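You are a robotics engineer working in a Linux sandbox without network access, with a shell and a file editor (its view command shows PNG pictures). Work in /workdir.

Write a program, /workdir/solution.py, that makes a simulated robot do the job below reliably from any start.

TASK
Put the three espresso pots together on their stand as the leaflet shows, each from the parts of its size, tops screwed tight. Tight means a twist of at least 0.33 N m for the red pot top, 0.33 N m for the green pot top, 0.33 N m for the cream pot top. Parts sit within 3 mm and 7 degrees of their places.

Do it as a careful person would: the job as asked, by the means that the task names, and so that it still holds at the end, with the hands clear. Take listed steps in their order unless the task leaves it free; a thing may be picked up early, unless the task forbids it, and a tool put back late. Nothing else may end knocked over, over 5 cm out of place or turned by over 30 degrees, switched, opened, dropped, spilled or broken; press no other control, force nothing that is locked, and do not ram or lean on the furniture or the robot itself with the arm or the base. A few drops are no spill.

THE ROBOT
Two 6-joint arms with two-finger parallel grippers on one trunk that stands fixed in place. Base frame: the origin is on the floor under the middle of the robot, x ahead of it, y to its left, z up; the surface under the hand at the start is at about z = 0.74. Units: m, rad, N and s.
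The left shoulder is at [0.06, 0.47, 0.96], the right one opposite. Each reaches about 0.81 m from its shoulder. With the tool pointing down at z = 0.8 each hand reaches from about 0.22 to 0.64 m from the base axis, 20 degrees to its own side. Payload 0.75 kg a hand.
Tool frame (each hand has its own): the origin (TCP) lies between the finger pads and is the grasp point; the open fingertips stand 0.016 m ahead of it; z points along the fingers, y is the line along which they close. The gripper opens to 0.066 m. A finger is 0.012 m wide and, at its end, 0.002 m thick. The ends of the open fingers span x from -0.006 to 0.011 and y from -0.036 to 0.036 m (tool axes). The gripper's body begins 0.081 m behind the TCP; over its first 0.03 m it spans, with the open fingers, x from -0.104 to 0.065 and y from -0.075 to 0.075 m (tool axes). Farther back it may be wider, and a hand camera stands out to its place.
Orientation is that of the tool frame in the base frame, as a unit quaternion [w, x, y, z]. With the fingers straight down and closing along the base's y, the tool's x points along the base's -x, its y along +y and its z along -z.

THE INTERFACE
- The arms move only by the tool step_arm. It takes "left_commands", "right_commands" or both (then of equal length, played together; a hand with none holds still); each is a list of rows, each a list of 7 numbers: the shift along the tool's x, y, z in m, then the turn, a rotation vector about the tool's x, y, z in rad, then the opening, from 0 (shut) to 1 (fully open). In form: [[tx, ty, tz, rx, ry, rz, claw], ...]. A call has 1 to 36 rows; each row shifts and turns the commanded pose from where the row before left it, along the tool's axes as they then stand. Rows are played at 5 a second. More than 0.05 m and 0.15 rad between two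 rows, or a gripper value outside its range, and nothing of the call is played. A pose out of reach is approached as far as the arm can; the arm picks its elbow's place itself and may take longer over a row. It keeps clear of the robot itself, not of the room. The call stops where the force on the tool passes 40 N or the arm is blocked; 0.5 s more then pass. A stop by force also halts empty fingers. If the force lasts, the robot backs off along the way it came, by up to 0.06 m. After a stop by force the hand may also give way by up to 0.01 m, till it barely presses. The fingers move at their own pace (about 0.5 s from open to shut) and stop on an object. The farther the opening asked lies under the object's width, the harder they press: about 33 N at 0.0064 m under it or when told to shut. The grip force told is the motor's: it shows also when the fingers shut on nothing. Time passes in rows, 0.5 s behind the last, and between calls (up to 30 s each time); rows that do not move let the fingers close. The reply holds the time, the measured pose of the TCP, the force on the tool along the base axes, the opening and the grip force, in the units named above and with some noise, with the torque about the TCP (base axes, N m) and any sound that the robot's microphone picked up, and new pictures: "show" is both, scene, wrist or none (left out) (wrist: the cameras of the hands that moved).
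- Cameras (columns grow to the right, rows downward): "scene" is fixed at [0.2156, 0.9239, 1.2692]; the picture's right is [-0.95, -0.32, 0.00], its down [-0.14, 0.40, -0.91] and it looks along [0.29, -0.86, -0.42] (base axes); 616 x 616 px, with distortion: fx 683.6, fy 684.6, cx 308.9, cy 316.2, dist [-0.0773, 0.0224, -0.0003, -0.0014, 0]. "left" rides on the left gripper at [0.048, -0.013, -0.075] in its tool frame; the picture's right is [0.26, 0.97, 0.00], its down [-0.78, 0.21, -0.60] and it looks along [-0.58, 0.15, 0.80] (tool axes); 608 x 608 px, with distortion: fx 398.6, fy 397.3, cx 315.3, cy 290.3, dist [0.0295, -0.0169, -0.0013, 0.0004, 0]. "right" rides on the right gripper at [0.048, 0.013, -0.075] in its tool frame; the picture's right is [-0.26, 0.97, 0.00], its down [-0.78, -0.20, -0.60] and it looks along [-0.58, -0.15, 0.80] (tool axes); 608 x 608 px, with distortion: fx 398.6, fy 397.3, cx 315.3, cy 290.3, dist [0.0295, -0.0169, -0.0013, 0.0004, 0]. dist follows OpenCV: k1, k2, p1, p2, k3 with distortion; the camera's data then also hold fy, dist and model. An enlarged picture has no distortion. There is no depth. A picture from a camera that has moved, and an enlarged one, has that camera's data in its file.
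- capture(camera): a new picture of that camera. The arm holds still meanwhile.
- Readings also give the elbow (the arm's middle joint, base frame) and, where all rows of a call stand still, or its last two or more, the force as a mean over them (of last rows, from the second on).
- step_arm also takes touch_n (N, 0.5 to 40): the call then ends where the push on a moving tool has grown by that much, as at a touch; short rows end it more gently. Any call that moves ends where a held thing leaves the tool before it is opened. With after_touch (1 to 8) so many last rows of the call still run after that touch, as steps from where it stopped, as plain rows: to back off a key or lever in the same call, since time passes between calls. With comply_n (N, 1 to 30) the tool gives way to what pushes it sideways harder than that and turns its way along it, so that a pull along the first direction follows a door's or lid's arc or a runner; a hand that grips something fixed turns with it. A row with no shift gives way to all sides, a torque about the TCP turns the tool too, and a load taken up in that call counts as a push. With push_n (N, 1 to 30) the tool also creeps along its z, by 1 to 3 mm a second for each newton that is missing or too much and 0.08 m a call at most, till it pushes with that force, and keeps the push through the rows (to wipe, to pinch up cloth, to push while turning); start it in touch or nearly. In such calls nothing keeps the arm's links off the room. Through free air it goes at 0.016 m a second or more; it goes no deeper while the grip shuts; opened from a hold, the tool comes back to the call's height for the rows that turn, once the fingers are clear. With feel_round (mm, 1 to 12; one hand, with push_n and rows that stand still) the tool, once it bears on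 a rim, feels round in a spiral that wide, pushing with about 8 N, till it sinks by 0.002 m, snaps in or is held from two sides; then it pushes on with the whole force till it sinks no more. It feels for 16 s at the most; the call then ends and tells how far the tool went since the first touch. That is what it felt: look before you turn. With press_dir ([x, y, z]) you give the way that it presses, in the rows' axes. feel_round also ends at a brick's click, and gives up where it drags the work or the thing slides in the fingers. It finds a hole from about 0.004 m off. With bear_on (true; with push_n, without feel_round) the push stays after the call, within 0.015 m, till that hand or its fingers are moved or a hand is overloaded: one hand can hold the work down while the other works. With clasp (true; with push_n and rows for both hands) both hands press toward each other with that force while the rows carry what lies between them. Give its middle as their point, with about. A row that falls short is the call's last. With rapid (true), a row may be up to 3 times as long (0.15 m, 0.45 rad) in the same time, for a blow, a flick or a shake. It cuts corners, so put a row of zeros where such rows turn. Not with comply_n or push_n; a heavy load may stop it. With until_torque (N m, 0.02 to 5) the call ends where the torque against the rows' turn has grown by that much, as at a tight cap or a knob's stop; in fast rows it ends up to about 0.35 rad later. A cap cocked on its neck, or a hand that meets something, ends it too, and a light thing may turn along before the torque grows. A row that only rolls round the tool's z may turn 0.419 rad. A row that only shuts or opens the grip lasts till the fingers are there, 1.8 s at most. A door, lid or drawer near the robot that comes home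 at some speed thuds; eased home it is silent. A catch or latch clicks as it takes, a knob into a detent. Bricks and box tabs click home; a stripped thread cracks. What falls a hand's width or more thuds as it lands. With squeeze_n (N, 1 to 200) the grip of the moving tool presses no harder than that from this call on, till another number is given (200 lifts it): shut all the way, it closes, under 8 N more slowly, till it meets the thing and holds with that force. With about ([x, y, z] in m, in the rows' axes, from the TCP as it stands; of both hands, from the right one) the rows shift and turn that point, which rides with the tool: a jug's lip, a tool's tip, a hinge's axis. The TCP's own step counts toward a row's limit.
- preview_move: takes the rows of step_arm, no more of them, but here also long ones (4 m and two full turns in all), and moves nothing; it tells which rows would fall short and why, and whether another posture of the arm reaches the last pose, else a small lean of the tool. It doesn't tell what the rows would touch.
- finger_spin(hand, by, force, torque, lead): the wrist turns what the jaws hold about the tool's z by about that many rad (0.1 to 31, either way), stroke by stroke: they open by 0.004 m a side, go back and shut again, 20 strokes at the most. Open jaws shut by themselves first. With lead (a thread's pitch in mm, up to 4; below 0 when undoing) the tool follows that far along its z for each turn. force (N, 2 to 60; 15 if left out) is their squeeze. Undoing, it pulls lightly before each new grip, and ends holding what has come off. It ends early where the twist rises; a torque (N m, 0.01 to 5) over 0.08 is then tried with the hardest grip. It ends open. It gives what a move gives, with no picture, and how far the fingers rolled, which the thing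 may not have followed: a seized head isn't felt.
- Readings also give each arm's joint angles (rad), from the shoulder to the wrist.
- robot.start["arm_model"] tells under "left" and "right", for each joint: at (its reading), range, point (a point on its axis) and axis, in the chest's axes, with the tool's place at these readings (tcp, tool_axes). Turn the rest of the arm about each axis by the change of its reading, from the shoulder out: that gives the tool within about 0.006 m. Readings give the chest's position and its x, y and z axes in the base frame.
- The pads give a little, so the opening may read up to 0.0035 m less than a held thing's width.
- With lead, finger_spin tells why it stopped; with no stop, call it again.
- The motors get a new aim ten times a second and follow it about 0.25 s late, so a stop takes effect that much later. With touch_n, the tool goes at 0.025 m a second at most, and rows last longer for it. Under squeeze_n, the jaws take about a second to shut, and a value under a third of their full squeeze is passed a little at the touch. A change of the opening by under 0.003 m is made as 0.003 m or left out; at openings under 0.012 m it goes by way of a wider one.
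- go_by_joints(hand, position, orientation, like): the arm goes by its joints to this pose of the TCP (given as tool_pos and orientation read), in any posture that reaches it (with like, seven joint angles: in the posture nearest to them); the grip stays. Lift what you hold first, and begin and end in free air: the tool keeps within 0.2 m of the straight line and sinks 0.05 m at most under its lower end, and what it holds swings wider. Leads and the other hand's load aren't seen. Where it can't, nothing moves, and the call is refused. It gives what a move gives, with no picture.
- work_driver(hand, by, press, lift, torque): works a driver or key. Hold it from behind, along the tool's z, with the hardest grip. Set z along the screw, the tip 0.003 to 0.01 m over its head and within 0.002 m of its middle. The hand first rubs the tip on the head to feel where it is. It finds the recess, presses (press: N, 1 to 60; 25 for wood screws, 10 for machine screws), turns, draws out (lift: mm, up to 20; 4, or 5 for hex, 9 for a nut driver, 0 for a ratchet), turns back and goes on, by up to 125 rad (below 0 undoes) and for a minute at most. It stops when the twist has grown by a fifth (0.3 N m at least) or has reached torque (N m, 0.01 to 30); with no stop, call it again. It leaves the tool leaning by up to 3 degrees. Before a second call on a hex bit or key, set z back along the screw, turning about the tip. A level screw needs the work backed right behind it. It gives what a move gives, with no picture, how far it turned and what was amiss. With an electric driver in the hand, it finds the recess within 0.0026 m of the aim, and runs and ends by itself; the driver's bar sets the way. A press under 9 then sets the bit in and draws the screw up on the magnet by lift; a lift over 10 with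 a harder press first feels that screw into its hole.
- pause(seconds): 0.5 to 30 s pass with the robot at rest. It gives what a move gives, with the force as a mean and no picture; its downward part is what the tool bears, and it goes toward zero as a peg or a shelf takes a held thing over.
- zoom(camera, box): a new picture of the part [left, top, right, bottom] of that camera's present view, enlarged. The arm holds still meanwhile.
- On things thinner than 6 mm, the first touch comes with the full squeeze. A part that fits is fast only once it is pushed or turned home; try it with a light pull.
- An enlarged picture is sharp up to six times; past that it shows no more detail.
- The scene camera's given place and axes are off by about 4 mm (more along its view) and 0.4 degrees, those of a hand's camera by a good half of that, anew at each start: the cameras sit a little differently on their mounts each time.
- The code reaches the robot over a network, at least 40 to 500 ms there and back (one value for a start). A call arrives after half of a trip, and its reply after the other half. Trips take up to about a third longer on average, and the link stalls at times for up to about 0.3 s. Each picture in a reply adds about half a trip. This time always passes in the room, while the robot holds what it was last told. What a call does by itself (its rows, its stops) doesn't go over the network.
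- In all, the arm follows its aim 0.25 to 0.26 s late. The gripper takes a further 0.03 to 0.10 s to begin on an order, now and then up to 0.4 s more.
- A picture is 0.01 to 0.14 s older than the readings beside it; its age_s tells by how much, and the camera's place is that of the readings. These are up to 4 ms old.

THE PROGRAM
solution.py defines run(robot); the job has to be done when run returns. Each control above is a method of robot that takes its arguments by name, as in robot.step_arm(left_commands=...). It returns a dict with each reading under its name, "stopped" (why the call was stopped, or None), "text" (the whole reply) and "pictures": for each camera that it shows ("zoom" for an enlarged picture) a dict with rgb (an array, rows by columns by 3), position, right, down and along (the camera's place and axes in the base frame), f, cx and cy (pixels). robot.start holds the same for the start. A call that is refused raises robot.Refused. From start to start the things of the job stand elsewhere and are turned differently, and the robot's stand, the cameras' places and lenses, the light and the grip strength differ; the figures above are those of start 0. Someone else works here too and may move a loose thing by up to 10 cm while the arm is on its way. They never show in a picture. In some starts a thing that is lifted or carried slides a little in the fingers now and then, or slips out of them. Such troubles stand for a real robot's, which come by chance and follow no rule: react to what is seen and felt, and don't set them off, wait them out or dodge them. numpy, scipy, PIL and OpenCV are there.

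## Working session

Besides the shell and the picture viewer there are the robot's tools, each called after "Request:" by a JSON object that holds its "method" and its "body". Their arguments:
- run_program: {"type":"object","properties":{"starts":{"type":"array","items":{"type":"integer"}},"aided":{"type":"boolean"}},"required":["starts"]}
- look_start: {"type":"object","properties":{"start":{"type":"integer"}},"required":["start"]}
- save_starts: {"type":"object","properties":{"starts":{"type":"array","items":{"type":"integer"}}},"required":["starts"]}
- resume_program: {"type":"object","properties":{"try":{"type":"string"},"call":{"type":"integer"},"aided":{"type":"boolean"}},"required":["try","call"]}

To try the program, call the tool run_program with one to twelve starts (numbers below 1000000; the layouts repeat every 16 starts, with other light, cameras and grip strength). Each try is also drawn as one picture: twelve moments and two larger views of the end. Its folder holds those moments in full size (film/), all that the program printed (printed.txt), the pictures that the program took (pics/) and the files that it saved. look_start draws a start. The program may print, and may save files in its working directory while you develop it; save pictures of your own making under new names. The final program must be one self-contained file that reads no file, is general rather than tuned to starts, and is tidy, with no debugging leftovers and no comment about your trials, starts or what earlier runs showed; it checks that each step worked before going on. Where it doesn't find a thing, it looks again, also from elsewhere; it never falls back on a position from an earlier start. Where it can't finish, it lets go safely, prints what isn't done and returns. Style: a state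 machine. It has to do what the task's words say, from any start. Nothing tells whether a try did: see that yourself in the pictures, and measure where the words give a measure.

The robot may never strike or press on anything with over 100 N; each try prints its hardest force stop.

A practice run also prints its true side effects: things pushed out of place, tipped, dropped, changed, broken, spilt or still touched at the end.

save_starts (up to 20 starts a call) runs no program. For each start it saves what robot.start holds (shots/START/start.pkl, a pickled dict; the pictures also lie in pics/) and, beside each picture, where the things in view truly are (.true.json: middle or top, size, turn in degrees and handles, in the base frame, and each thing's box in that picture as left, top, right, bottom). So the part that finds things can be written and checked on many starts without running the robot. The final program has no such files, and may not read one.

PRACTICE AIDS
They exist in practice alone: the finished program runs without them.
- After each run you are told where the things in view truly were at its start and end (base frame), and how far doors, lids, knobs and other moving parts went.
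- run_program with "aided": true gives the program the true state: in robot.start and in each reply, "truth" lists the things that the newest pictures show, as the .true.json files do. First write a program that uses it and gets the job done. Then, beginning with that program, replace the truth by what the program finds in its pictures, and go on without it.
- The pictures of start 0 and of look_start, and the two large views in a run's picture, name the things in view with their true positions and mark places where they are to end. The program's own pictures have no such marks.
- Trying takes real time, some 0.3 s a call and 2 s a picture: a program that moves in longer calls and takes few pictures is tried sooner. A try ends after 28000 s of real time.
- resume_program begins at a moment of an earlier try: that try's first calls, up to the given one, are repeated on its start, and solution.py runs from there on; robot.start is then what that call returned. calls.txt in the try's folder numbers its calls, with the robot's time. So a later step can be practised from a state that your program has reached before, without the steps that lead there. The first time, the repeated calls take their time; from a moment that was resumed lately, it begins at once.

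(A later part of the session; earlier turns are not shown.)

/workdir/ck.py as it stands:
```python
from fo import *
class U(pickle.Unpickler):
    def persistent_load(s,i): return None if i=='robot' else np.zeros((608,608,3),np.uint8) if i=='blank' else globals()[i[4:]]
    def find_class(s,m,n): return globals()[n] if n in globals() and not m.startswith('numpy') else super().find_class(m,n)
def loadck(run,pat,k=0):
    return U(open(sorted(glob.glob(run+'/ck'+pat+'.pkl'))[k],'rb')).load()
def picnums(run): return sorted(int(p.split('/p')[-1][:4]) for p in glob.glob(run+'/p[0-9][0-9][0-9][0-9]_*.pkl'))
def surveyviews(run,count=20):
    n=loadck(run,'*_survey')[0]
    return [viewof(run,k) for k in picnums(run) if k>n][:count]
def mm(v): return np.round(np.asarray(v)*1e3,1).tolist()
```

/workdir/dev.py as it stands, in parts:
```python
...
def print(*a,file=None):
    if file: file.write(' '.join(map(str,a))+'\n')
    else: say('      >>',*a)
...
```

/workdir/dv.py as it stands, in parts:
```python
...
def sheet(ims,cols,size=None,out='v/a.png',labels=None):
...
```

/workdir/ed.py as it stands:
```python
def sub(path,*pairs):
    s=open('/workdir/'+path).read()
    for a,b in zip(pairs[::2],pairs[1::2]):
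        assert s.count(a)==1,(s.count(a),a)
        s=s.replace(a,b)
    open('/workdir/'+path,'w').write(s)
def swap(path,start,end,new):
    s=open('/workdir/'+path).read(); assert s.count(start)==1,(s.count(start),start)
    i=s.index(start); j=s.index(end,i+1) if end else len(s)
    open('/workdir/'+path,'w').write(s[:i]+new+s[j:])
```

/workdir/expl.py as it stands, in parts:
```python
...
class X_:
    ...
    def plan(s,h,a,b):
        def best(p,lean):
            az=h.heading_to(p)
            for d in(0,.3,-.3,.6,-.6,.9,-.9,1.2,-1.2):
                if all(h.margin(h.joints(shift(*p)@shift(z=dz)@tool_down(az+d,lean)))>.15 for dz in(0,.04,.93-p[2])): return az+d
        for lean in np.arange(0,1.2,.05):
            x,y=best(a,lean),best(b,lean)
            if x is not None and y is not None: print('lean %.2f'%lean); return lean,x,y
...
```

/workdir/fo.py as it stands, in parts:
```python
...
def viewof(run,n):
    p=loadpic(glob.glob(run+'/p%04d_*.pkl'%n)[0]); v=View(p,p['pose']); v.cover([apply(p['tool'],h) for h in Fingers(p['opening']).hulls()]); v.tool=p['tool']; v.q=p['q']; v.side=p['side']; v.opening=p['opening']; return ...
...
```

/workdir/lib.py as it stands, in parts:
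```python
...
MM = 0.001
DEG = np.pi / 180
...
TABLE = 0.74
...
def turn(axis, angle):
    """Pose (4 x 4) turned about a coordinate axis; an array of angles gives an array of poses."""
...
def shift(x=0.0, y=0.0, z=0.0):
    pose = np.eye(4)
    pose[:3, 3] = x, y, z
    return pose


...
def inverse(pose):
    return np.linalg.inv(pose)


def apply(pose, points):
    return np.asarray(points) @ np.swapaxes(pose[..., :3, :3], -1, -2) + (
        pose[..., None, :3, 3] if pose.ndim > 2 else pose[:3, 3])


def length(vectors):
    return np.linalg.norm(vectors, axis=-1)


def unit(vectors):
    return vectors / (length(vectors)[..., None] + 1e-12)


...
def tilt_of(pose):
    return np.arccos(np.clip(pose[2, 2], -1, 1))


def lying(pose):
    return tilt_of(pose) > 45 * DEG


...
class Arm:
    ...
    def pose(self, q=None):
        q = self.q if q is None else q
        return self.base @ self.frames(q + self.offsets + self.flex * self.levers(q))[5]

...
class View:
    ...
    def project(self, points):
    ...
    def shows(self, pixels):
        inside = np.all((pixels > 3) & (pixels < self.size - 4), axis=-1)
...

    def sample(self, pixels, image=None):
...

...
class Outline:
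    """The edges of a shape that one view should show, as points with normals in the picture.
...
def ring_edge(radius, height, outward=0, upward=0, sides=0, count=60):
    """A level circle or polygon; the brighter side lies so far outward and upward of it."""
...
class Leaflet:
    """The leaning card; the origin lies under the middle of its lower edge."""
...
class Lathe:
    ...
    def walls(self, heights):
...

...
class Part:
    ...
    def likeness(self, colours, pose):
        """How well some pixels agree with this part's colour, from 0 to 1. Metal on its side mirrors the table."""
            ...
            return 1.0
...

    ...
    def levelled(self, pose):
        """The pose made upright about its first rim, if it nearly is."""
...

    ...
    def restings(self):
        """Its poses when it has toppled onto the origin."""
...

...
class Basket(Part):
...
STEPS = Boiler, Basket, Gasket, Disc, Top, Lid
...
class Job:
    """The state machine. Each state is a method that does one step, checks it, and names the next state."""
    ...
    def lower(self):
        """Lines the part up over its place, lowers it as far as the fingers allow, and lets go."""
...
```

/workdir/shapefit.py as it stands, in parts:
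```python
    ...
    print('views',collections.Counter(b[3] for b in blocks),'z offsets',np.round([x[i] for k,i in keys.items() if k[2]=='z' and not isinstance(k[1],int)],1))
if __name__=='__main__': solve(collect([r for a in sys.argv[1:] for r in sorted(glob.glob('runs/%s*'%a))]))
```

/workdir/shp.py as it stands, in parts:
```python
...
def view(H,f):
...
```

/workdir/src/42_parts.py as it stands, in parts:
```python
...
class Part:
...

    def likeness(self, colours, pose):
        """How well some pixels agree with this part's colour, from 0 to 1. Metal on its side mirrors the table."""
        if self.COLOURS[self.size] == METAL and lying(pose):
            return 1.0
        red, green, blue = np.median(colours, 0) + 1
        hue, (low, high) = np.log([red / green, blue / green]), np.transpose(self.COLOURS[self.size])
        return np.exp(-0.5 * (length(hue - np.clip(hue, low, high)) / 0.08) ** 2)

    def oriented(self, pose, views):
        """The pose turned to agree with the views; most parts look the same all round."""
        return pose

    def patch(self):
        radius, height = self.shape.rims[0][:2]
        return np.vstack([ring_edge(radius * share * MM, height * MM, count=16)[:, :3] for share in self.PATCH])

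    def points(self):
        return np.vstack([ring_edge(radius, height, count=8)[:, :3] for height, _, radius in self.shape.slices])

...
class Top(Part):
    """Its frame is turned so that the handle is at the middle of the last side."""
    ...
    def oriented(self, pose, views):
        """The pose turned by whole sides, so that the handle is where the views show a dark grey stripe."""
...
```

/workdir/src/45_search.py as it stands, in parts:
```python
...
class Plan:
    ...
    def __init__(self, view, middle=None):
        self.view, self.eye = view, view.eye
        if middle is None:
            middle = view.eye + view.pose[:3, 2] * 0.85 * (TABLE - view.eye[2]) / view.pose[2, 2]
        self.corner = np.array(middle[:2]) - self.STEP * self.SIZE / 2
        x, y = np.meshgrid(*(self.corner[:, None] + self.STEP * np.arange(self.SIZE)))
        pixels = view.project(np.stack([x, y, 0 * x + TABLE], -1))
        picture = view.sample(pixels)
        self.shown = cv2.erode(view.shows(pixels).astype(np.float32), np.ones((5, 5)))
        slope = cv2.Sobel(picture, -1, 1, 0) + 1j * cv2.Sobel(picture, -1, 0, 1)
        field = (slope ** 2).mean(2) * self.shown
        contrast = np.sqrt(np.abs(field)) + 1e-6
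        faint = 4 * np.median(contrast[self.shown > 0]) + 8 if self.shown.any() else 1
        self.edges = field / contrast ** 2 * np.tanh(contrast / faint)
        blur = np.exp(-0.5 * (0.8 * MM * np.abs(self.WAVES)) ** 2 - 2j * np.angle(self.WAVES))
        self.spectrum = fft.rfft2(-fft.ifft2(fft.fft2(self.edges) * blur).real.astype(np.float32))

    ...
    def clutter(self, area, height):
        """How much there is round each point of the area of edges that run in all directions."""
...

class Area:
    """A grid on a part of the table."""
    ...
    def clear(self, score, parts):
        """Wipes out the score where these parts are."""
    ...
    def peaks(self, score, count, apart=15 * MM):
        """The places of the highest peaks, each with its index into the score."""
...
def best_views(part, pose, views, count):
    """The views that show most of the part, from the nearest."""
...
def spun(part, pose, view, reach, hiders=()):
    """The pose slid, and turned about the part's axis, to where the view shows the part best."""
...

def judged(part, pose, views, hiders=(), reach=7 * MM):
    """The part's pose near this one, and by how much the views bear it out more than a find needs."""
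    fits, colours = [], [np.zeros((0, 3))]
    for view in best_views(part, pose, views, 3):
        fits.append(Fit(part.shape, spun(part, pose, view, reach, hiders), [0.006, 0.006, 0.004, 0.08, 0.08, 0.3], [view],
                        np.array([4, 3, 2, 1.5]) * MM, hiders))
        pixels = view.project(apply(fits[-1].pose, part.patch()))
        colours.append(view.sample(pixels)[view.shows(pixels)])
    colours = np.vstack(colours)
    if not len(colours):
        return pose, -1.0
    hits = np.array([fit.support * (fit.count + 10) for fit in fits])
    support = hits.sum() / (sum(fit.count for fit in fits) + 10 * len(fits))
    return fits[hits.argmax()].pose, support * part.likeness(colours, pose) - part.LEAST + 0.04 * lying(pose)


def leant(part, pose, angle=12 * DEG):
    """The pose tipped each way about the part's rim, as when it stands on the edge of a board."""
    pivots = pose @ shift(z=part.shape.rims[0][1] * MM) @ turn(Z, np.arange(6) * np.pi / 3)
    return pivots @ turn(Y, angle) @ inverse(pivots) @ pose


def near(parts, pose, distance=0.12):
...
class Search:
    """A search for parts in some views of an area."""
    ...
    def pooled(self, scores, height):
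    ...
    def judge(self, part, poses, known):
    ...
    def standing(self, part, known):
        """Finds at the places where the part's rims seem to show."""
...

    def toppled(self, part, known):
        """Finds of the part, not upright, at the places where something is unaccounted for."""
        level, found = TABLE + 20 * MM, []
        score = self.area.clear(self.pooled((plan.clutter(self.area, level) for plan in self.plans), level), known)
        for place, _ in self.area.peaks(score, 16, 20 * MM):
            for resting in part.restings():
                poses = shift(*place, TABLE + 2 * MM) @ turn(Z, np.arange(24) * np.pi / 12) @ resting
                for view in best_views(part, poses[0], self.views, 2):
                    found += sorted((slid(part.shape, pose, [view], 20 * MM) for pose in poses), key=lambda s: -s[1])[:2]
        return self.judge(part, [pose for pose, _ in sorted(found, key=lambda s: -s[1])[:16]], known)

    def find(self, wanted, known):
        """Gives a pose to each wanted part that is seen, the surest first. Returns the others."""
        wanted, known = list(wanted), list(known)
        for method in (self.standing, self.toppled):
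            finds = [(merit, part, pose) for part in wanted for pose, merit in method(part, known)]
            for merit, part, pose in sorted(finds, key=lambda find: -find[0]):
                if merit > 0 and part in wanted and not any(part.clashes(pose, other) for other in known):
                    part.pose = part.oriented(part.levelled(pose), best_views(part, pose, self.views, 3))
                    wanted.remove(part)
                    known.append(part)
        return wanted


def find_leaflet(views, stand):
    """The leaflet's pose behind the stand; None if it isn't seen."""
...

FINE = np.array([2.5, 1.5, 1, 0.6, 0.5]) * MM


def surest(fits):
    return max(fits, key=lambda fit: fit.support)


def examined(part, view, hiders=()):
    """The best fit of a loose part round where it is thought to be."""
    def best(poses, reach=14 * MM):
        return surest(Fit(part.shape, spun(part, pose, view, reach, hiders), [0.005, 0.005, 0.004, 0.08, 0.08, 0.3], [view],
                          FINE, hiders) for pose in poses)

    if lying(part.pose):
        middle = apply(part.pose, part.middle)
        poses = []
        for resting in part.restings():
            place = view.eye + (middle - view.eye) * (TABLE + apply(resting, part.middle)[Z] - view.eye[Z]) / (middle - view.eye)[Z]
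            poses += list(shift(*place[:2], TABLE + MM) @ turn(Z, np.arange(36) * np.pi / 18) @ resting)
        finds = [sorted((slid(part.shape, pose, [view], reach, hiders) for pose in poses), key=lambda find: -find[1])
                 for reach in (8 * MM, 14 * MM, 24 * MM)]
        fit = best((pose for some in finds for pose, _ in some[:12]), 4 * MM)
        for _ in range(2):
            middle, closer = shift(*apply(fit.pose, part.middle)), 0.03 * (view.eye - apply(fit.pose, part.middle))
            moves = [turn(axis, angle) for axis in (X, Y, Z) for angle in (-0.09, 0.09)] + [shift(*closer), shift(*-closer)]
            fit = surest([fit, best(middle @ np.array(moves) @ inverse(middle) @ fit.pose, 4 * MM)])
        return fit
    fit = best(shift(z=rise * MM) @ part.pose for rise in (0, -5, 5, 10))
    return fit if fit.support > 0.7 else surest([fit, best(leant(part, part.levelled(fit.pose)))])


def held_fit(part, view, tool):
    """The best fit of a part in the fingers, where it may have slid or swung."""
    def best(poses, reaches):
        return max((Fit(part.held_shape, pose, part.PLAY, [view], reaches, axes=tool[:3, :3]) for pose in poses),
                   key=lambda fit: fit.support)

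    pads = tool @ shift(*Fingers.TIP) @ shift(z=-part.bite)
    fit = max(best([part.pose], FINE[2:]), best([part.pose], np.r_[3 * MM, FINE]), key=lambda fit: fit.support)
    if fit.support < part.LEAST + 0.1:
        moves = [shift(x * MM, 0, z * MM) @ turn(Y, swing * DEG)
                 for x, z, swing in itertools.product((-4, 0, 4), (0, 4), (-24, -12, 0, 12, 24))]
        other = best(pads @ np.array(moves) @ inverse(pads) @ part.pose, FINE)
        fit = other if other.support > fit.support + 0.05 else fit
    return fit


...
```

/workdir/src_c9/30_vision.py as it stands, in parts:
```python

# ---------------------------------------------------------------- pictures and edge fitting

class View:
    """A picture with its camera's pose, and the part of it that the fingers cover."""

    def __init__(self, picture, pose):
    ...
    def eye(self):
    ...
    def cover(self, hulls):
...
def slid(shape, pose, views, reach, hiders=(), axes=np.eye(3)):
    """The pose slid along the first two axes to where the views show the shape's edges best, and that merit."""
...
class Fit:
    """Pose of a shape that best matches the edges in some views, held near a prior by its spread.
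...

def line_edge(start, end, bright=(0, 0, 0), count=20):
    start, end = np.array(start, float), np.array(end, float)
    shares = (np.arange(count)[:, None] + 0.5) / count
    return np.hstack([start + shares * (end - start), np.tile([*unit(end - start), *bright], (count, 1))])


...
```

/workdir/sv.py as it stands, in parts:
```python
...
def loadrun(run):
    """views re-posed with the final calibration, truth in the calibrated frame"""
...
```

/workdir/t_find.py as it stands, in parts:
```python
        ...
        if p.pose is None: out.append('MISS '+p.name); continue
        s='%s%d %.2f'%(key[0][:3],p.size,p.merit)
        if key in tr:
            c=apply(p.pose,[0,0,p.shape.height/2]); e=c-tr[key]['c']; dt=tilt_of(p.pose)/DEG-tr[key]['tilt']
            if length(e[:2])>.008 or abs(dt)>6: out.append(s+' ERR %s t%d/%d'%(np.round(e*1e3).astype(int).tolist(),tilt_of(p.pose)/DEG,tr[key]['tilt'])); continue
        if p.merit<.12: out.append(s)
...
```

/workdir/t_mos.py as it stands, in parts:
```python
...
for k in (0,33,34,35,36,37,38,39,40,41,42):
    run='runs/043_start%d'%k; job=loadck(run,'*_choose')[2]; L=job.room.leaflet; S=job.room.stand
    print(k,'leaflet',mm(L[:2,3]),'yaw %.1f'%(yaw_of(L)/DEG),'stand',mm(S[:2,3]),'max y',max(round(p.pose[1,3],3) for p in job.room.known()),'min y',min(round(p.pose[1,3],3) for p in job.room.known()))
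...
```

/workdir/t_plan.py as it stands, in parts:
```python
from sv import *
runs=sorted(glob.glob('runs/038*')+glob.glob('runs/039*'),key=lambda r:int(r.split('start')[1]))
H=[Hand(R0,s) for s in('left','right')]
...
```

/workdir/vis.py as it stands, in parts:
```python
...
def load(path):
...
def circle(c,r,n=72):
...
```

```bash
cd /workdir; python3 - <<'E'
from ed import *
swap('src/45_search.py','def examined(part, view, hiders=()):','def held_fit(','''def examined(part, view, hiders=()):
    """The best fit of a loose part round where it is thought to be."""
    if lying(part.pose):
        return toppled_fit(part, apply(part.pose, part.middle), view, hiders)
    fit = loose_fit(part, [shift(z=rise * MM) @ part.pose for rise in (0, -5, 5, 10)], view, 14 * MM, hiders)
    if fit.support < 0.7:
        fit = surest([fit, loose_fit(part, leant(part, part.levelled(fit.pose)), view, 14 * MM, hiders)])
    return fit


''')
sub('src/45_search.py',"FINE = np.array([2.5, 1.5, 1, 0.6, 0.5]) * MM\n\n\ndef surest(fits):\n    return max(fits, key=lambda fit: fit.support)\n\n\n","")
sub('src/45_search.py',"def judged(part, pose, views,",'''def loose_fit(part, poses, view, reach, hiders):
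    """The best fit of a part within reach of any of these poses."""
    return surest(Fit(part.shape, spun(part, pose, view, reach, hiders), [0.005, 0.005, 0.004, 0.08, 0.08, 0.3], [view],
                      FINE, hiders) for pose in poses)


def toppled_finds(part, middle, view, reach, hiders=(), turns=36):
    """Poses and merits, the best first, of a part that lies on the table where the view shows a point."""
    finds, ray = [], middle - view.eye
    for resting in part.restings():
        place = view.eye + ray * (TABLE + apply(resting, part.middle)[Z] - view.eye[Z]) / ray[Z]
        poses = shift(*place[:2], TABLE + MM) @ turn(Z, np.arange(turns) * 2 * np.pi / turns) @ resting
        finds += [slid(part.shape, pose, [view], reach, hiders) for pose in poses]
    return sorted(finds, key=lambda find: -find[1])


def toppled_fit(part, middle, view, hiders):
    """The best fit of a part that lies on its side round a point."""
    poses = [pose for reach in (8, 14, 24) for pose, _ in toppled_finds(part, middle, view, reach * MM, hiders)[:12]]
    fit = loose_fit(part, poses, view, 4 * MM, hiders)
    for _ in range(2):
        pivot = shift(*apply(fit.pose, part.middle))
        closer = 0.03 * (view.eye - pivot[:3, 3])
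        moves = [turn(axis, angle) for axis in (X, Y, Z) for angle in (-0.09, 0.09)] + [shift(*closer), shift(*-closer)]
        fit = surest([fit, loose_fit(part, pivot @ np.array(moves) @ inverse(pivot) @ fit.pose, view, 4 * MM, hiders)])
    return fit


def judged(part, pose, views,''')
swap('src/45_search.py','    def toppled(self, part, known):','    def find(self, wanted, known):','''    def toppled(self, part, known):
        """Finds of the part, not upright, at the places where something is unaccounted for."""
        level, leads = TABLE + 20 * MM, []
        score = self.area.clear(self.pooled((plan.clutter(self.area, level) for plan in self.plans), level), known)
        for place, _ in self.area.peaks(score, 16, 20 * MM) if part.TOPPLED else ():
            views = best_views(part, shift(*place, TABLE), self.views, 2)
            firsts = [toppled_finds(part, np.r_[place, level], view, 20 * MM, turns=24)[0] for view in views]
            leads += [(merit, apply(pose, part.middle), view) for (pose, merit), view in zip(firsts, views)]
        leads = sorted(leads, key=lambda lead: -lead[0])[:8]
        return self.judge(part, [toppled_fit(part, middle, view, near(known, shift(*middle))).pose for _, middle, view in leads], known)

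''')
sub('src/30_vision.py',"def line_edge(start, end,","def surest(fits):\n    return max(fits, key=lambda fit: fit.support)\n\n\ndef line_edge(start, end,")
sub('src/30_vision.py',"# ---------------------------------------------------------------- pictures and edge fitting\n","# ---------------------------------------------------------------- pictures and edge fitting\n\nFINE = np.array([2.5, 1.5, 1, 0.6, 0.5]) * MM\n\n")
sub('src/45_search.py',"self.edges = field / contrast ** 2 * np.tanh(contrast / faint)","self.edges = (field / contrast ** 2 * np.tanh(contrast / faint)).astype(np.complex64)")
sub('src/45_search.py',"support * part.likeness(colours, pose) - part.LEAST + 0.04 * lying(pose)","support * part.likeness(colours, pose) - part.LEAST")
E
./build.sh dev.py; cat > t_sv.py <<'E'
"""t_sv.py idx... : offline survey"""
from ck import *
import sv,time,resource
runs=sorted(glob.glob('runs/038*')+glob.glob('runs/039*'),key=lambda r:int(r.split('start')[1]))+sorted(glob.glob('runs/043*')+sum((glob.glob('runs/%s*'%a) for a in os.environ.get('MORE','').split()),[]))
_top=Search.toppled
def top(s,p,k):
    r=_top(s,p,k)
    if r: print('    toppled',p.name,[(np.round(apply(a,p.middle)[:2],3).tolist(),round(tilt_of(a)/DEG),round(float(m),2)) for a,m in r[:5]])
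    return r
Search.toppled=top
_st=Search.standing
def st(s,p,k):
    r=_st(s,p,k); p.merit=max([m for _,m in r],default=-1); return r
Search.standing=st
for i in map(int,sys.argv[1:]):
    run=runs[i]; t0=time.time(); tr={}
    if i<16:
        V,C,stand,t=sv.loadrun(run); tr={k:(v['c'],v['tilt']) for k,v in t.items()}
    else:
        V=surveyviews(run); ck=loadck(run,'*_choose') if glob.glob(run+'/ck*_choose.pkl') else loadck(run,'*_survey'); stand=ck[2].room.stand
        tr={k:(np.array(v['centre']),v.get('tilt',0)) for k,v in ck[1].items() if 'centre' in v}
    leaf=find_leaflet(V,stand)
    for v in V: v.cover([apply(leaf,Leaflet.CORNERS)])
    parts=[K(k) for K in STEPS+(Cup,) for k in range(3)]
    Search(V,Area(*Job.CORNERS)).find(parts,[]); out=[]
    for p in parts:
        key=(type(p).__name__.lower(),p.size)
        if p.pose is None: out.append('MISS '+p.name); continue
        s='%s%d %.2f'%(key[0][:3],p.size,p.merit)
        if key in tr:
            e=apply(p.pose,[0,0,p.shape.height/2])-tr[key][0]; dt=tilt_of(p.pose)/DEG-tr[key][1]
            if length(e[:2])>(.016 if key[0]=='top' or lying(p.pose) else .008) or abs(dt)>6: out.append(s+' ERR %s t%d/%d'%(np.round(e*1e3).astype(int).tolist(),tilt_of(p.pose)/DEG,tr[key][1])); continue
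        if p.merit<.1 or lying(p.pose): out.append(s+' t%d'%(tilt_of(p.pose)/DEG))
    print(i,run[5:],'%.0fs %dMB'%(time.time()-t0,resource.getrusage(0).ru_maxrss/1e3),'; '.join(out),flush=True)
E
export OMP_NUM_THREADS=1 OPENBLAS_NUM_THREADS=1; (python3 t_sv.py 5 8 11 > /tmp/a.txt 2>&1 & python3 t_sv.py 21 24 27 > /tmp/b.txt 2>&1; wait; cat /tmp/a.txt /tmp/b.txt)
```

```text
    toppled medium basket [([0.552, -0.122], 73, 0.27), ([0.548, -0.122], 74, 0.26), ([0.588, 0.699], 80, 0.11), ([0.635, 0.479], 76, -0.02), ([0.758, -0.349], 63, -0.07)]
5 038_start5 75s 434MB bas1 0.10 t73; top1 0.05 t14
    toppled small basket [([0.644, -0.223], 64, 0.24), ([0.651, -0.321], 62, 0.14), ([0.663, -0.319], 63, 0.05), ([0.774, -0.407], 56, 0.03), ([0.775, -0.412], 75, -0.0)]
    toppled medium basket [([0.65, -0.325], 64, 0.25), ([0.649, -0.325], 64, 0.24), ([0.644, -0.23], 67, 0.06), ([0.638, -0.218], 65, 0.03), ([0.465, 0.391], 65, -0.14)]
8 039_start8 129s 502MB bas0 0.05 t64; bas1 0.03 t64; top2 0.08 t10
    toppled large basket [([0.7, -0.377], 65, 0.23), ([0.7, -0.377], 65, 0.22), ([0.607, -0.217], 75, -0.07), ([0.61, -0.22], 76, -0.07), ([0.345, 0.413], 72, -0.08)]
11 039_start11 85s 519MB bas2 0.06 t65
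    toppled medium basket [([0.55, -0.121], 75, 0.29), ([0.551, -0.12], 75, 0.28), ([0.563, -0.376], 67, -0.01), ([0.774, -0.348], 65, -0.03), ([0.594, 0.493], 72, -0.05)]
21 043_start37 88s 969MB bas1 0.16 t74
    toppled small basket [([0.661, 0.405], 73, 0.11), ([0.656, -0.326], 62, 0.11), ([0.65, -0.322], 69, 0.08), ([0.315, 0.419], 73, 0.07), ([0.327, 0.414], 82, 0.05)]
    toppled medium basket [([0.649, -0.325], 64, 0.2), ([0.76, -0.398], 63, 0.04), ([0.663, 0.407], 76, 0.02), ([0.321, 0.424], 76, -0.0), ([0.645, 0.418], 73, -0.0)]
24 043_start40 129s 1446MB boi0 0.26 ERR [-9, 4, 2] t0/0; boi1 0.33 ERR [-8, 4, 2] t0/0; MISS small basket; bas1 0.16 t63
    toppled large basket [([0.702, -0.377], 65, 0.24), ([0.344, 0.442], 65, -0.07), ([0.343, 0.442], 65, -0.08), ([0.626, 0.433], 59, -0.11), ([0.336, 0.454], 61, -0.12)]
27 043_start43 88s 1446MB bas2 0.10 t65
```

```bash
cd /workdir; cat > t_sv2.py <<'E'
from ck import *
run='runs/043_start40'
n=loadck(run,'*_survey')[0]; V=[viewof(run,k) for k in [k for k in picnums(run) if k>n][:20]]
ck=loadck(run,'*_choose'); room=ck[2].room; print(ck[1]['basket',0])
for v in V: v.cover([apply(room.leaflet,Leaflet.CORNERS)])
known=[p for p in room.known() if not(isinstance(p,Basket) and p.size<2)]
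print([(p.name,p.pose[:2,3]) for p in known if length(p.pose[:2,3]-[.644,-.223])<.12])
S=Search(V,Area(*Job.CORNERS)); part=Basket(0); level=TABLE+.02
score=S.area.clear(S.pooled((plan.clutter(S.area,level) for plan in S.plans),level),known)
for place,ix in S.area.peaks(score,24,20*MM):
    views=best_views(part,shift(*place,TABLE),V,3)
    print(place,'%.3f'%score[ix],['%.2f'%toppled_finds(part,np.r_[place,level],v,20*MM,turns=24)[0][1] for v in views])
ims=[]
for v in best_views(part,shift(.644,-.223,TABLE),V,4):
    c=v.project(np.array([.644,-.223,.755])); k=3.0
    f=toppled_fit(part,np.array([.644,-.223,.755]),v,()); print(f.support,apply(f.pose,part.middle),tilt_of(f.pose)/DEG,judged(part,f.pose,V)[1])
    ims.append(cv2.warpAffine(v.rgb,np.array([[k,0,180-k*c[0]],[0,k,180-k*c[1]]]),(360,360),flags=cv2.INTER_CUBIC))
sheet(ims,4)
E
python3 t_sv2.py; sed -i 's/return \[viewof(run,k) for k in picnums(run) if k>n\]\[:count\]/return [viewof(run,k) for k in [k for k in picnums(run) if k>n][:count]]/' ck.py
```

```text
{'name': 'small coffee basket', 'centre': [0.638, -0.228, 0.754], 'size': [0.044, 0.044, 0.046], 'yaw': 85.0, 'tilt': 64, 'foot_top_z': [0.716, 0.792], 'n': 77}
[('small cup', array([ 0.565, -0.269]))]
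[ 0.639 -0.327] 0.538 ['0.48', '0.48', '0.44']
[ 0.781 -0.396] 0.519 ['0.50', '0.50', '0.53']
[ 0.606 -0.331] 0.495 ['0.43', '0.38', '0.39']
[0.581 0.402] 0.467 ['0.40', '0.32', '0.35']
[ 0.657 -0.222] 0.454 ['0.46', '0.44', '0.48']
[0.671 0.413] 0.452 ['0.46', '0.53', '0.52']
[0.312 0.403] 0.451 ['0.52', '0.51']
[0.611 0.3  ] 0.421 ['0.37', '0.36', '0.41']
[0.612 0.35 ] 0.418 ['0.34', '0.40', '0.33']
[ 0.63  -0.223] 0.418 ['0.45', '0.45', '0.50']
[0.477 0.417] 0.411 ['0.37', '0.42', '0.40']
[ 0.603 -0.232] 0.407 ['0.42', '0.42', '0.39']
[0.617 0.443] 0.399 ['0.48', '0.42', '0.41']
[0.303 0.014] 0.393 ['0.36', '0.37', '0.36']
[0.304 0.191] 0.388 ['0.35', '0.38']
[ 0.687 -0.246] 0.385 ['0.39', '0.37', '0.38']
[0.597 0.575] 0.364 ['0.43', '0.39', '0.36']
[0.57  0.657] 0.355 ['0.38', '0.48']
[ 0.588 -0.394] 0.353 ['0.36', '0.39', '0.36']
[ 0.443 -0.249] 0.351 ['0.38', '0.43', '0.44']
[0.536 0.074] 0.351 ['0.36', '0.34', '0.38']
[0.504 0.584] 0.351 ['0.23', '0.46']
[0.611 0.216] 0.351 ['0.39', '0.43', '0.28']
[0.671 0.609] 0.345 ['0.37', '0.40', '0.34']
0.5498745632123044 [ 0.645 -0.224  0.752] 65.33852678129591 0.14547196067856516
0.5710418928073376 [ 0.647 -0.221  0.746] 65.87276752800481 0.14184145426648243
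0.6410322793084617 [ 0.649 -0.224  0.75 ] 65.28745695963724 0.15134291421897905
0.7612208006059653 [ 0.654 -0.229  0.748] 63.791936584268505 0.03149045959749941
```

View /workdir/v/a.png

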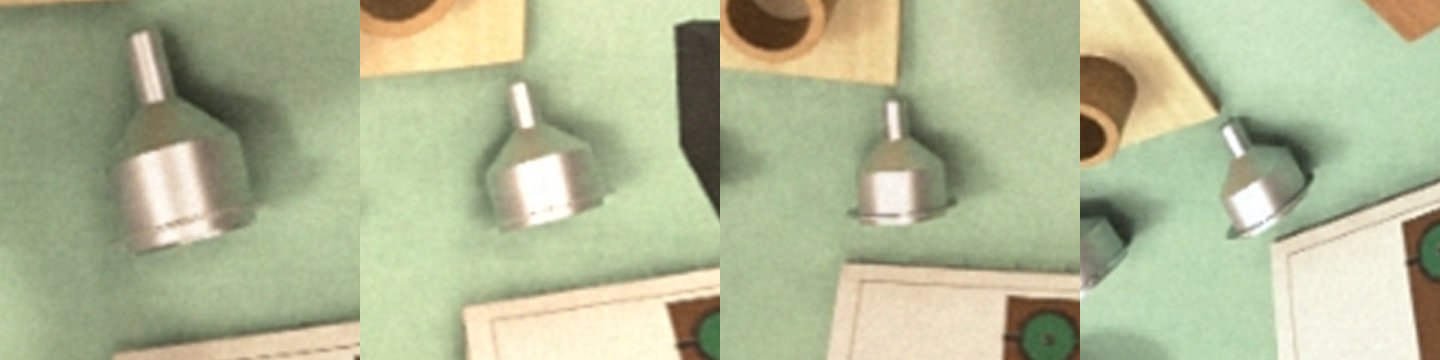

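```bash
cd /workdir; python3 - <<'E'
from ed import *
swap('src/42_parts.py','    def likeness(self, colours, pose):','    def oriented(','''    def likeness(self, pose, view):
        """How well the view agrees with this part's colour, from 0 to 1. On its side, only what faces upward counts."""
        if lying(pose):
            heights = np.linspace(0.15, 0.8, 16) * self.shape.height
            facing = unit((unit(view.eye - pose[:3, 3]) + [0, 0, 1]) @ pose[:3, :2])
            patch = np.c_[np.outer([*self.shape.walls(heights)][1], facing), heights]
        else:
            radius, height = np.array(self.shape.rims[0][:2]) * MM
            patch = np.vstack([ring_edge(radius * share, height, count=16)[:, :3] for share in self.PATCH])
        pixels = view.project(apply(pose, patch))
        if not view.shows(pixels).any():
            return np.nan
        red, green, blue = np.median(view.sample(pixels)[view.shows(pixels)], 0) + 1
        hue, (low, high) = np.log([red / green, blue / green]), np.transpose(self.COLOURS[self.size])
        return np.exp(-0.5 * (length(hue - np.clip(hue, low, high)) / 0.08) ** 2)

''')
swap('src/42_parts.py','    def patch(self):','    def points(self):\n        return np.vstack([ring_edge(radius, height, count=8)','')
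swap('src/45_search.py','def judged(part, pose, views,','def leant(','''def judged(part, pose, views, hiders=(), reach=7 * MM):
    """The part's pose near this one, and by how much the views bear it out more than a find needs."""
    views = best_views(part, pose, views, 3)
    fits = [Fit(part.shape, spun(part, pose, view, reach, hiders), [0.006, 0.006, 0.004, 0.08, 0.08, 0.3], [view],
                np.array([4, 3, 2, 1.5]) * MM, hiders) for view in views]
    likenesses = [part.likeness(fit.pose, view) for fit, view in zip(fits, views)]
    if np.isnan(likenesses).all():
        return pose, -1.0
    hits = np.array([fit.support * (fit.count + 10) for fit in fits])
    support = hits.sum() / (sum(fit.count for fit in fits) + 10 * len(fits))
    return fits[hits.argmax()].pose, support * np.nanmedian(likenesses) - part.LEAST - 0.08 * lying(pose)


''')
sub('src/45_search.py','''        finds += [slid(part.shape, pose, [view], reach, hiders) for pose in poses]
    return sorted(finds, key=lambda find: -find[1])''','''        finds += [slid(part.shape, pose, [view], reach, hiders) for pose in poses]
    finds = [(pose, merit * (1 + np.nan_to_num(part.likeness(pose, view)))) for pose, merit in finds]
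    return sorted(finds, key=lambda find: -find[1])''')
sub('src/45_search.py',"key=lambda lead: -lead[0])[:8]","key=lambda lead: -lead[0])[:10]")
E
./build.sh dev.py; export OMP_NUM_THREADS=1 OPENBLAS_NUM_THREADS=1; (python3 t_sv.py 5 8 11 > /tmp/a.txt 2>&1 & python3 t_sv.py 21 24 27 > /tmp/b.txt 2>&1; wait; cat /tmp/a.txt /tmp/b.txt); python3 t_ly3.py | awk '{printf "%s:%s ",$2,$7}'
```

```text
    toppled medium basket [([0.549, -0.122], 74, 0.19), ([0.552, -0.122], 73, 0.19), ([0.589, 0.704], 73, -0.13), ([0.758, -0.349], 63, -0.15), ([0.632, 0.478], 77, -0.19)]
5 038_start5 82s 433MB bas1 0.10 t74; top1 0.05 t14
    toppled small basket [([0.644, -0.223], 64, 0.16), ([0.644, -0.223], 64, 0.16), ([0.774, -0.407], 56, -0.05), ([0.775, -0.412], 75, -0.1), ([0.651, -0.321], 62, -0.11)]
    toppled medium basket [([0.65, -0.325], 64, 0.17), ([0.649, -0.325], 64, 0.16), ([0.644, -0.23], 67, -0.02), ([0.644, -0.223], 66, -0.02), ([0.785, -0.402], 63, -0.23)]
    toppled medium top [([0.448, 0.368], 84, -0.27), ([0.448, 0.368], 84, -0.27), ([0.479, 0.375], 84, -0.34), ([0.474, 0.373], 89, -0.34), ([0.642, -0.227], 86, -0.39)]
8 039_start8 193s 501MB bas0 0.05 t64; bas1 0.04 t64; MISS medium top; top2 0.08 t10; MISS large cup
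    toppled large basket [([0.7, -0.377], 65, 0.15), ([0.7, -0.377], 65, 0.14), ([0.512, -0.444], 82, -0.18), ([0.661, 0.46], 59, -0.2), ([0.623, -0.216], 82, -0.23)]
11 039_start11 99s 518MB bas2 0.06 t65
    toppled medium basket [([0.55, -0.121], 75, 0.21), ([0.551, -0.12], 75, 0.2), ([0.774, -0.348], 65, -0.11), ([0.649, -0.25], 56, -0.14), ([0.766, -0.332], 75, -0.16)]
21 043_start37 96s 398MB bas1 0.16 t74
    toppled small basket [([0.643, -0.223], 64, 0.07), ([0.643, -0.223], 64, 0.06), ([0.647, -0.221], 66, 0.06), ([0.327, 0.413], 83, -0.04), ([0.766, -0.398], 63, -0.05)]
    toppled medium basket [([0.649, -0.325], 64, 0.13), ([0.649, -0.325], 64, 0.12), ([0.644, -0.226], 68, -0.02), ([0.76, -0.398], 63, -0.04), ([0.771, -0.403], 65, -0.14)]
24 043_start40 155s 398MB boi0 0.26 ERR [-9, 4, 2] t0/0; boi1 0.33 ERR [-8, 4, 2] t0/0; bas0 0.11 t64; bas1 0.16 t63
    toppled large basket [([0.703, -0.377], 65, 0.16), ([0.702, -0.377], 65, 0.16), ([0.513, -0.444], 64, -0.14), ([0.52, -0.445], 64, -0.17), ([0.322, 0.311], 79, -0.17)]
27 043_start43 102s 437MB bas2 0.10 t65
321:0.65 345:0.66 187:0.63 195:0.73 223:0.62 231:0.65 239:0.69 247:0.61 271:0.58 279:0.70 453:0.66 461:0.65 235:0.61 251:0.64 267:0.58 291:0.58 299:0.64 370:0.37 
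```

```bash
cd /workdir; python3 - <<'E'
from ed import *
swap('src/42_parts.py','    def likeness(self, pose, view):','    def oriented(','''    def colours(self, pose, view):
        """Pixels of its own colour in a view. On its side, what does not face upward may mirror the table."""
        if lying(pose):
            heights = np.linspace(0.15, 0.8, 16) * self.shape.height
            facing = unit((unit(view.eye - pose[:3, 3]) + [0, 0, 1]) @ pose[:3, :2])
            patch = np.c_[np.outer([*self.shape.walls(heights)][1], facing), heights]
        else:
            radius, height = np.array(self.shape.rims[0][:2]) * MM
            patch = np.vstack([ring_edge(radius * share, height, count=16)[:, :3] for share in self.PATCH])
        pixels = view.project(apply(pose, patch))
        return list(view.sample(pixels)[view.shows(pixels)])

    def likeness(self, colours):
        """How well some pixels agree with its colour, from 0 to 1."""
        if not colours:
            return 0.0
        red, green, blue = np.median(colours, 0) + 1
        hue, (low, high) = np.log([red / green, blue / green]), np.transpose(self.COLOURS[self.size])
        return np.exp(-0.5 * (length(hue - np.clip(hue, low, high)) / 0.08) ** 2)

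''')
sub('src/45_search.py','''    likenesses = [part.likeness(fit.pose, view) for fit, view in zip(fits, views)]
    if np.isnan(likenesses).all():
        return pose, -1.0
''','''    if not fits:
        return pose, -1.0
    likeness = part.likeness([colour for fit, view in zip(fits, views) for colour in part.colours(fit.pose, view)])
''',"support * np.nanmedian(likenesses) - part.LEAST - 0.08 * lying(pose)","support * likeness - part.LEAST - 0.07 * lying(pose)",
"merit * (1 + np.nan_to_num(part.likeness(pose, view)))","merit * (1 + part.likeness(part.colours(pose, view)))")
E
./build.sh dev.py; cat > t_sv3.py <<'E'
from ck import *
import sv
V,C,stand,t=sv.loadrun('runs/039_start8'); c=t['top',1]['c']; print(t['top',1])
old=pickle.load(open('runs/039_start8/found.pkl','rb')); pose=old['Top',1]; p=Top(1); print(tilt_of(pose)/DEG,judged(p,pose,V)[1])
S=Search(V,Area(*Job.CORNERS)); r=S.standing(p,[]); print([(np.round(a[:3,3],3),round(tilt_of(a)/DEG),round(m,2)) for a,m in sorted(r,key=lambda f:-f[1])[:5]])
ims=[]
for v in best_views(p,pose,V,3):
    u=v.project(c); k=2.5; print(p.likeness(p.colours(pose,v)))
    im=cv2.warpAffine(v.rgb,np.array([[k,0,200-k*u[0]],[0,k,200-k*u[1]]]),(400,400),flags=cv2.INTER_CUBIC)
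    for w in (Outline(p.shape,judged(p,pose,[v])[0],v).pixels-u)*k+200: cv2.circle(im,(int(w[0]*16),int(w[1]*16)),14,(255,0,0),-1,cv2.LINE_AA,4)
    ims.append(im)
sheet(ims,3)
E
python3 t_sv3.py
```

```text
Traceback (most recent call last):
  File "/workdir/t_sv3.py", line 3, in <module>
    V,C,stand,t=sv.loadrun('runs/039_start8'); c=t['top',1]['c']; print(t['top',1])
                                                 ~^^^^^^^^^
KeyError: ('top', 1)
```

View /workdir/v/a.png

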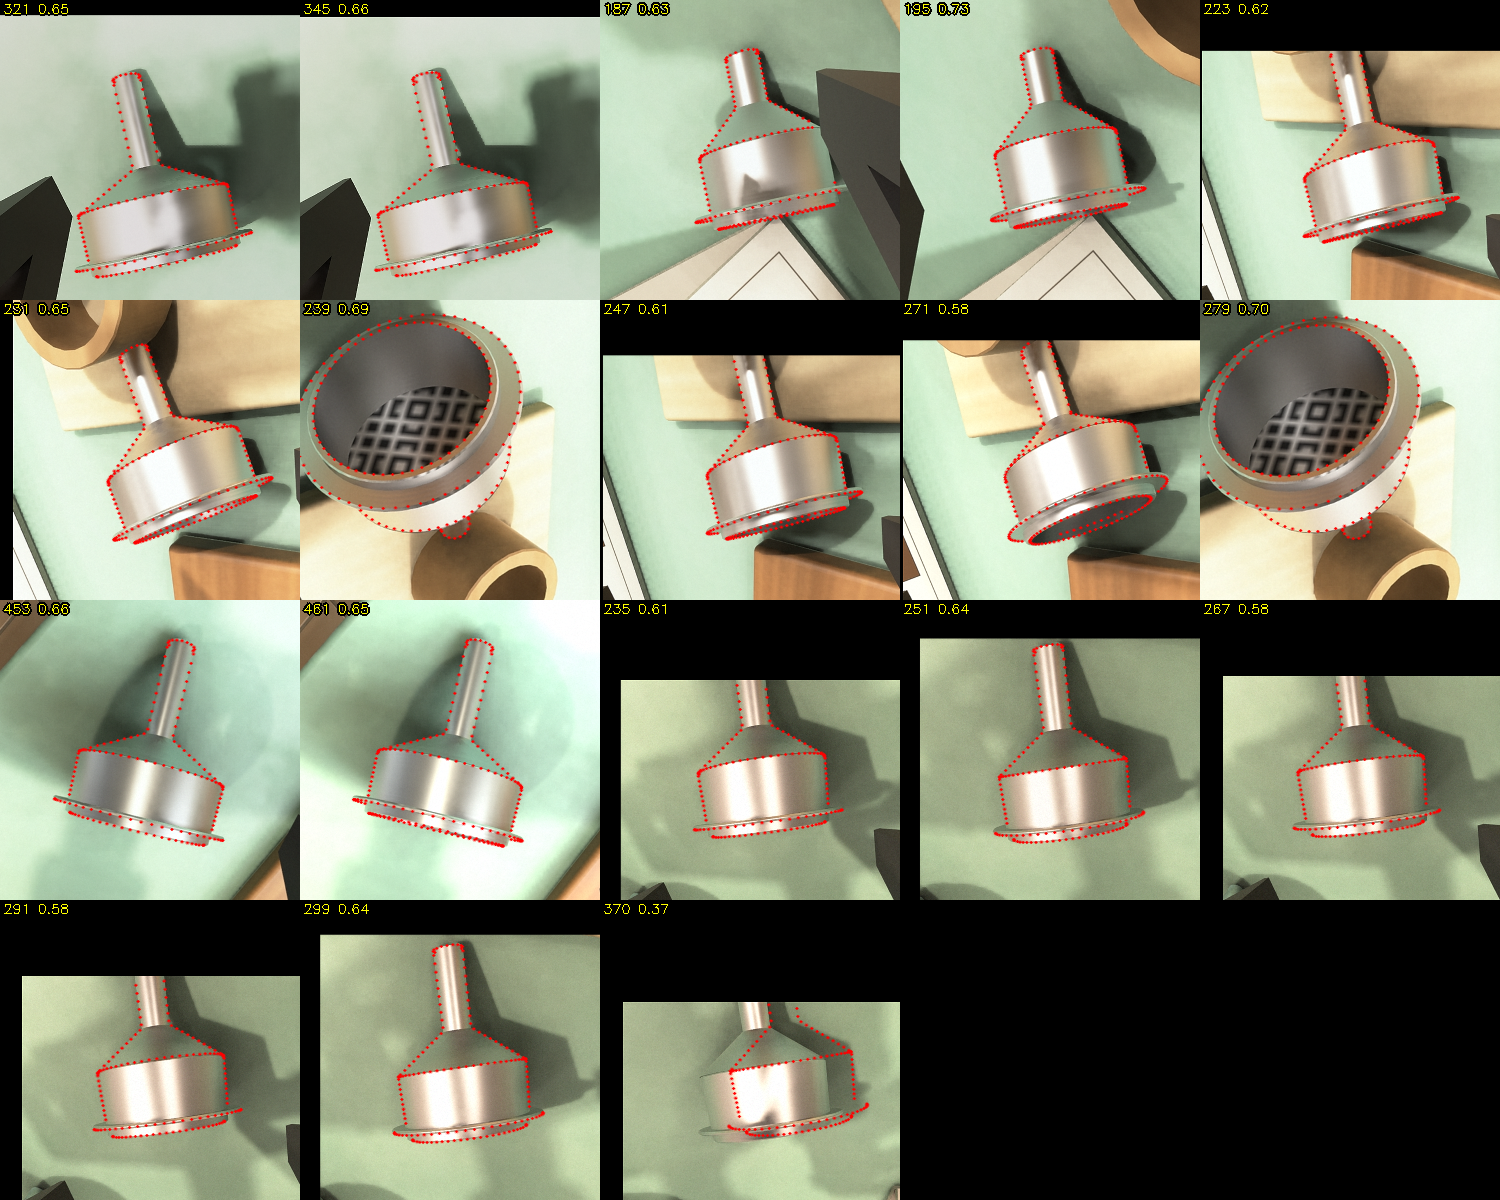

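```bash
cd /workdir; sed -i "s/; c=t\['top',1\]\['c'\]; print(t\['top',1\])//; s/^S=Search/c=apply(pose,[0,0,.04]); S=Search/" t_sv3.py; python3 t_sv3.py
```

```text
1.0927867427306146 0.2213443468961479
[(array([0.467, 0.372, 0.75 ]), 1, np.float64(0.22)), (array([0.462, 0.364, 0.751]), 7, np.float64(0.11)), (array([0.456, 0.371, 0.751]), 9, np.float64(0.1)), (array([0.46 , 0.382, 0.751]), 11, np.float64(0.02)), (array([0.473, 0.358, 0.749]), 12, np.float64(-0.0))]
1.0
0.0013736763792488271
```

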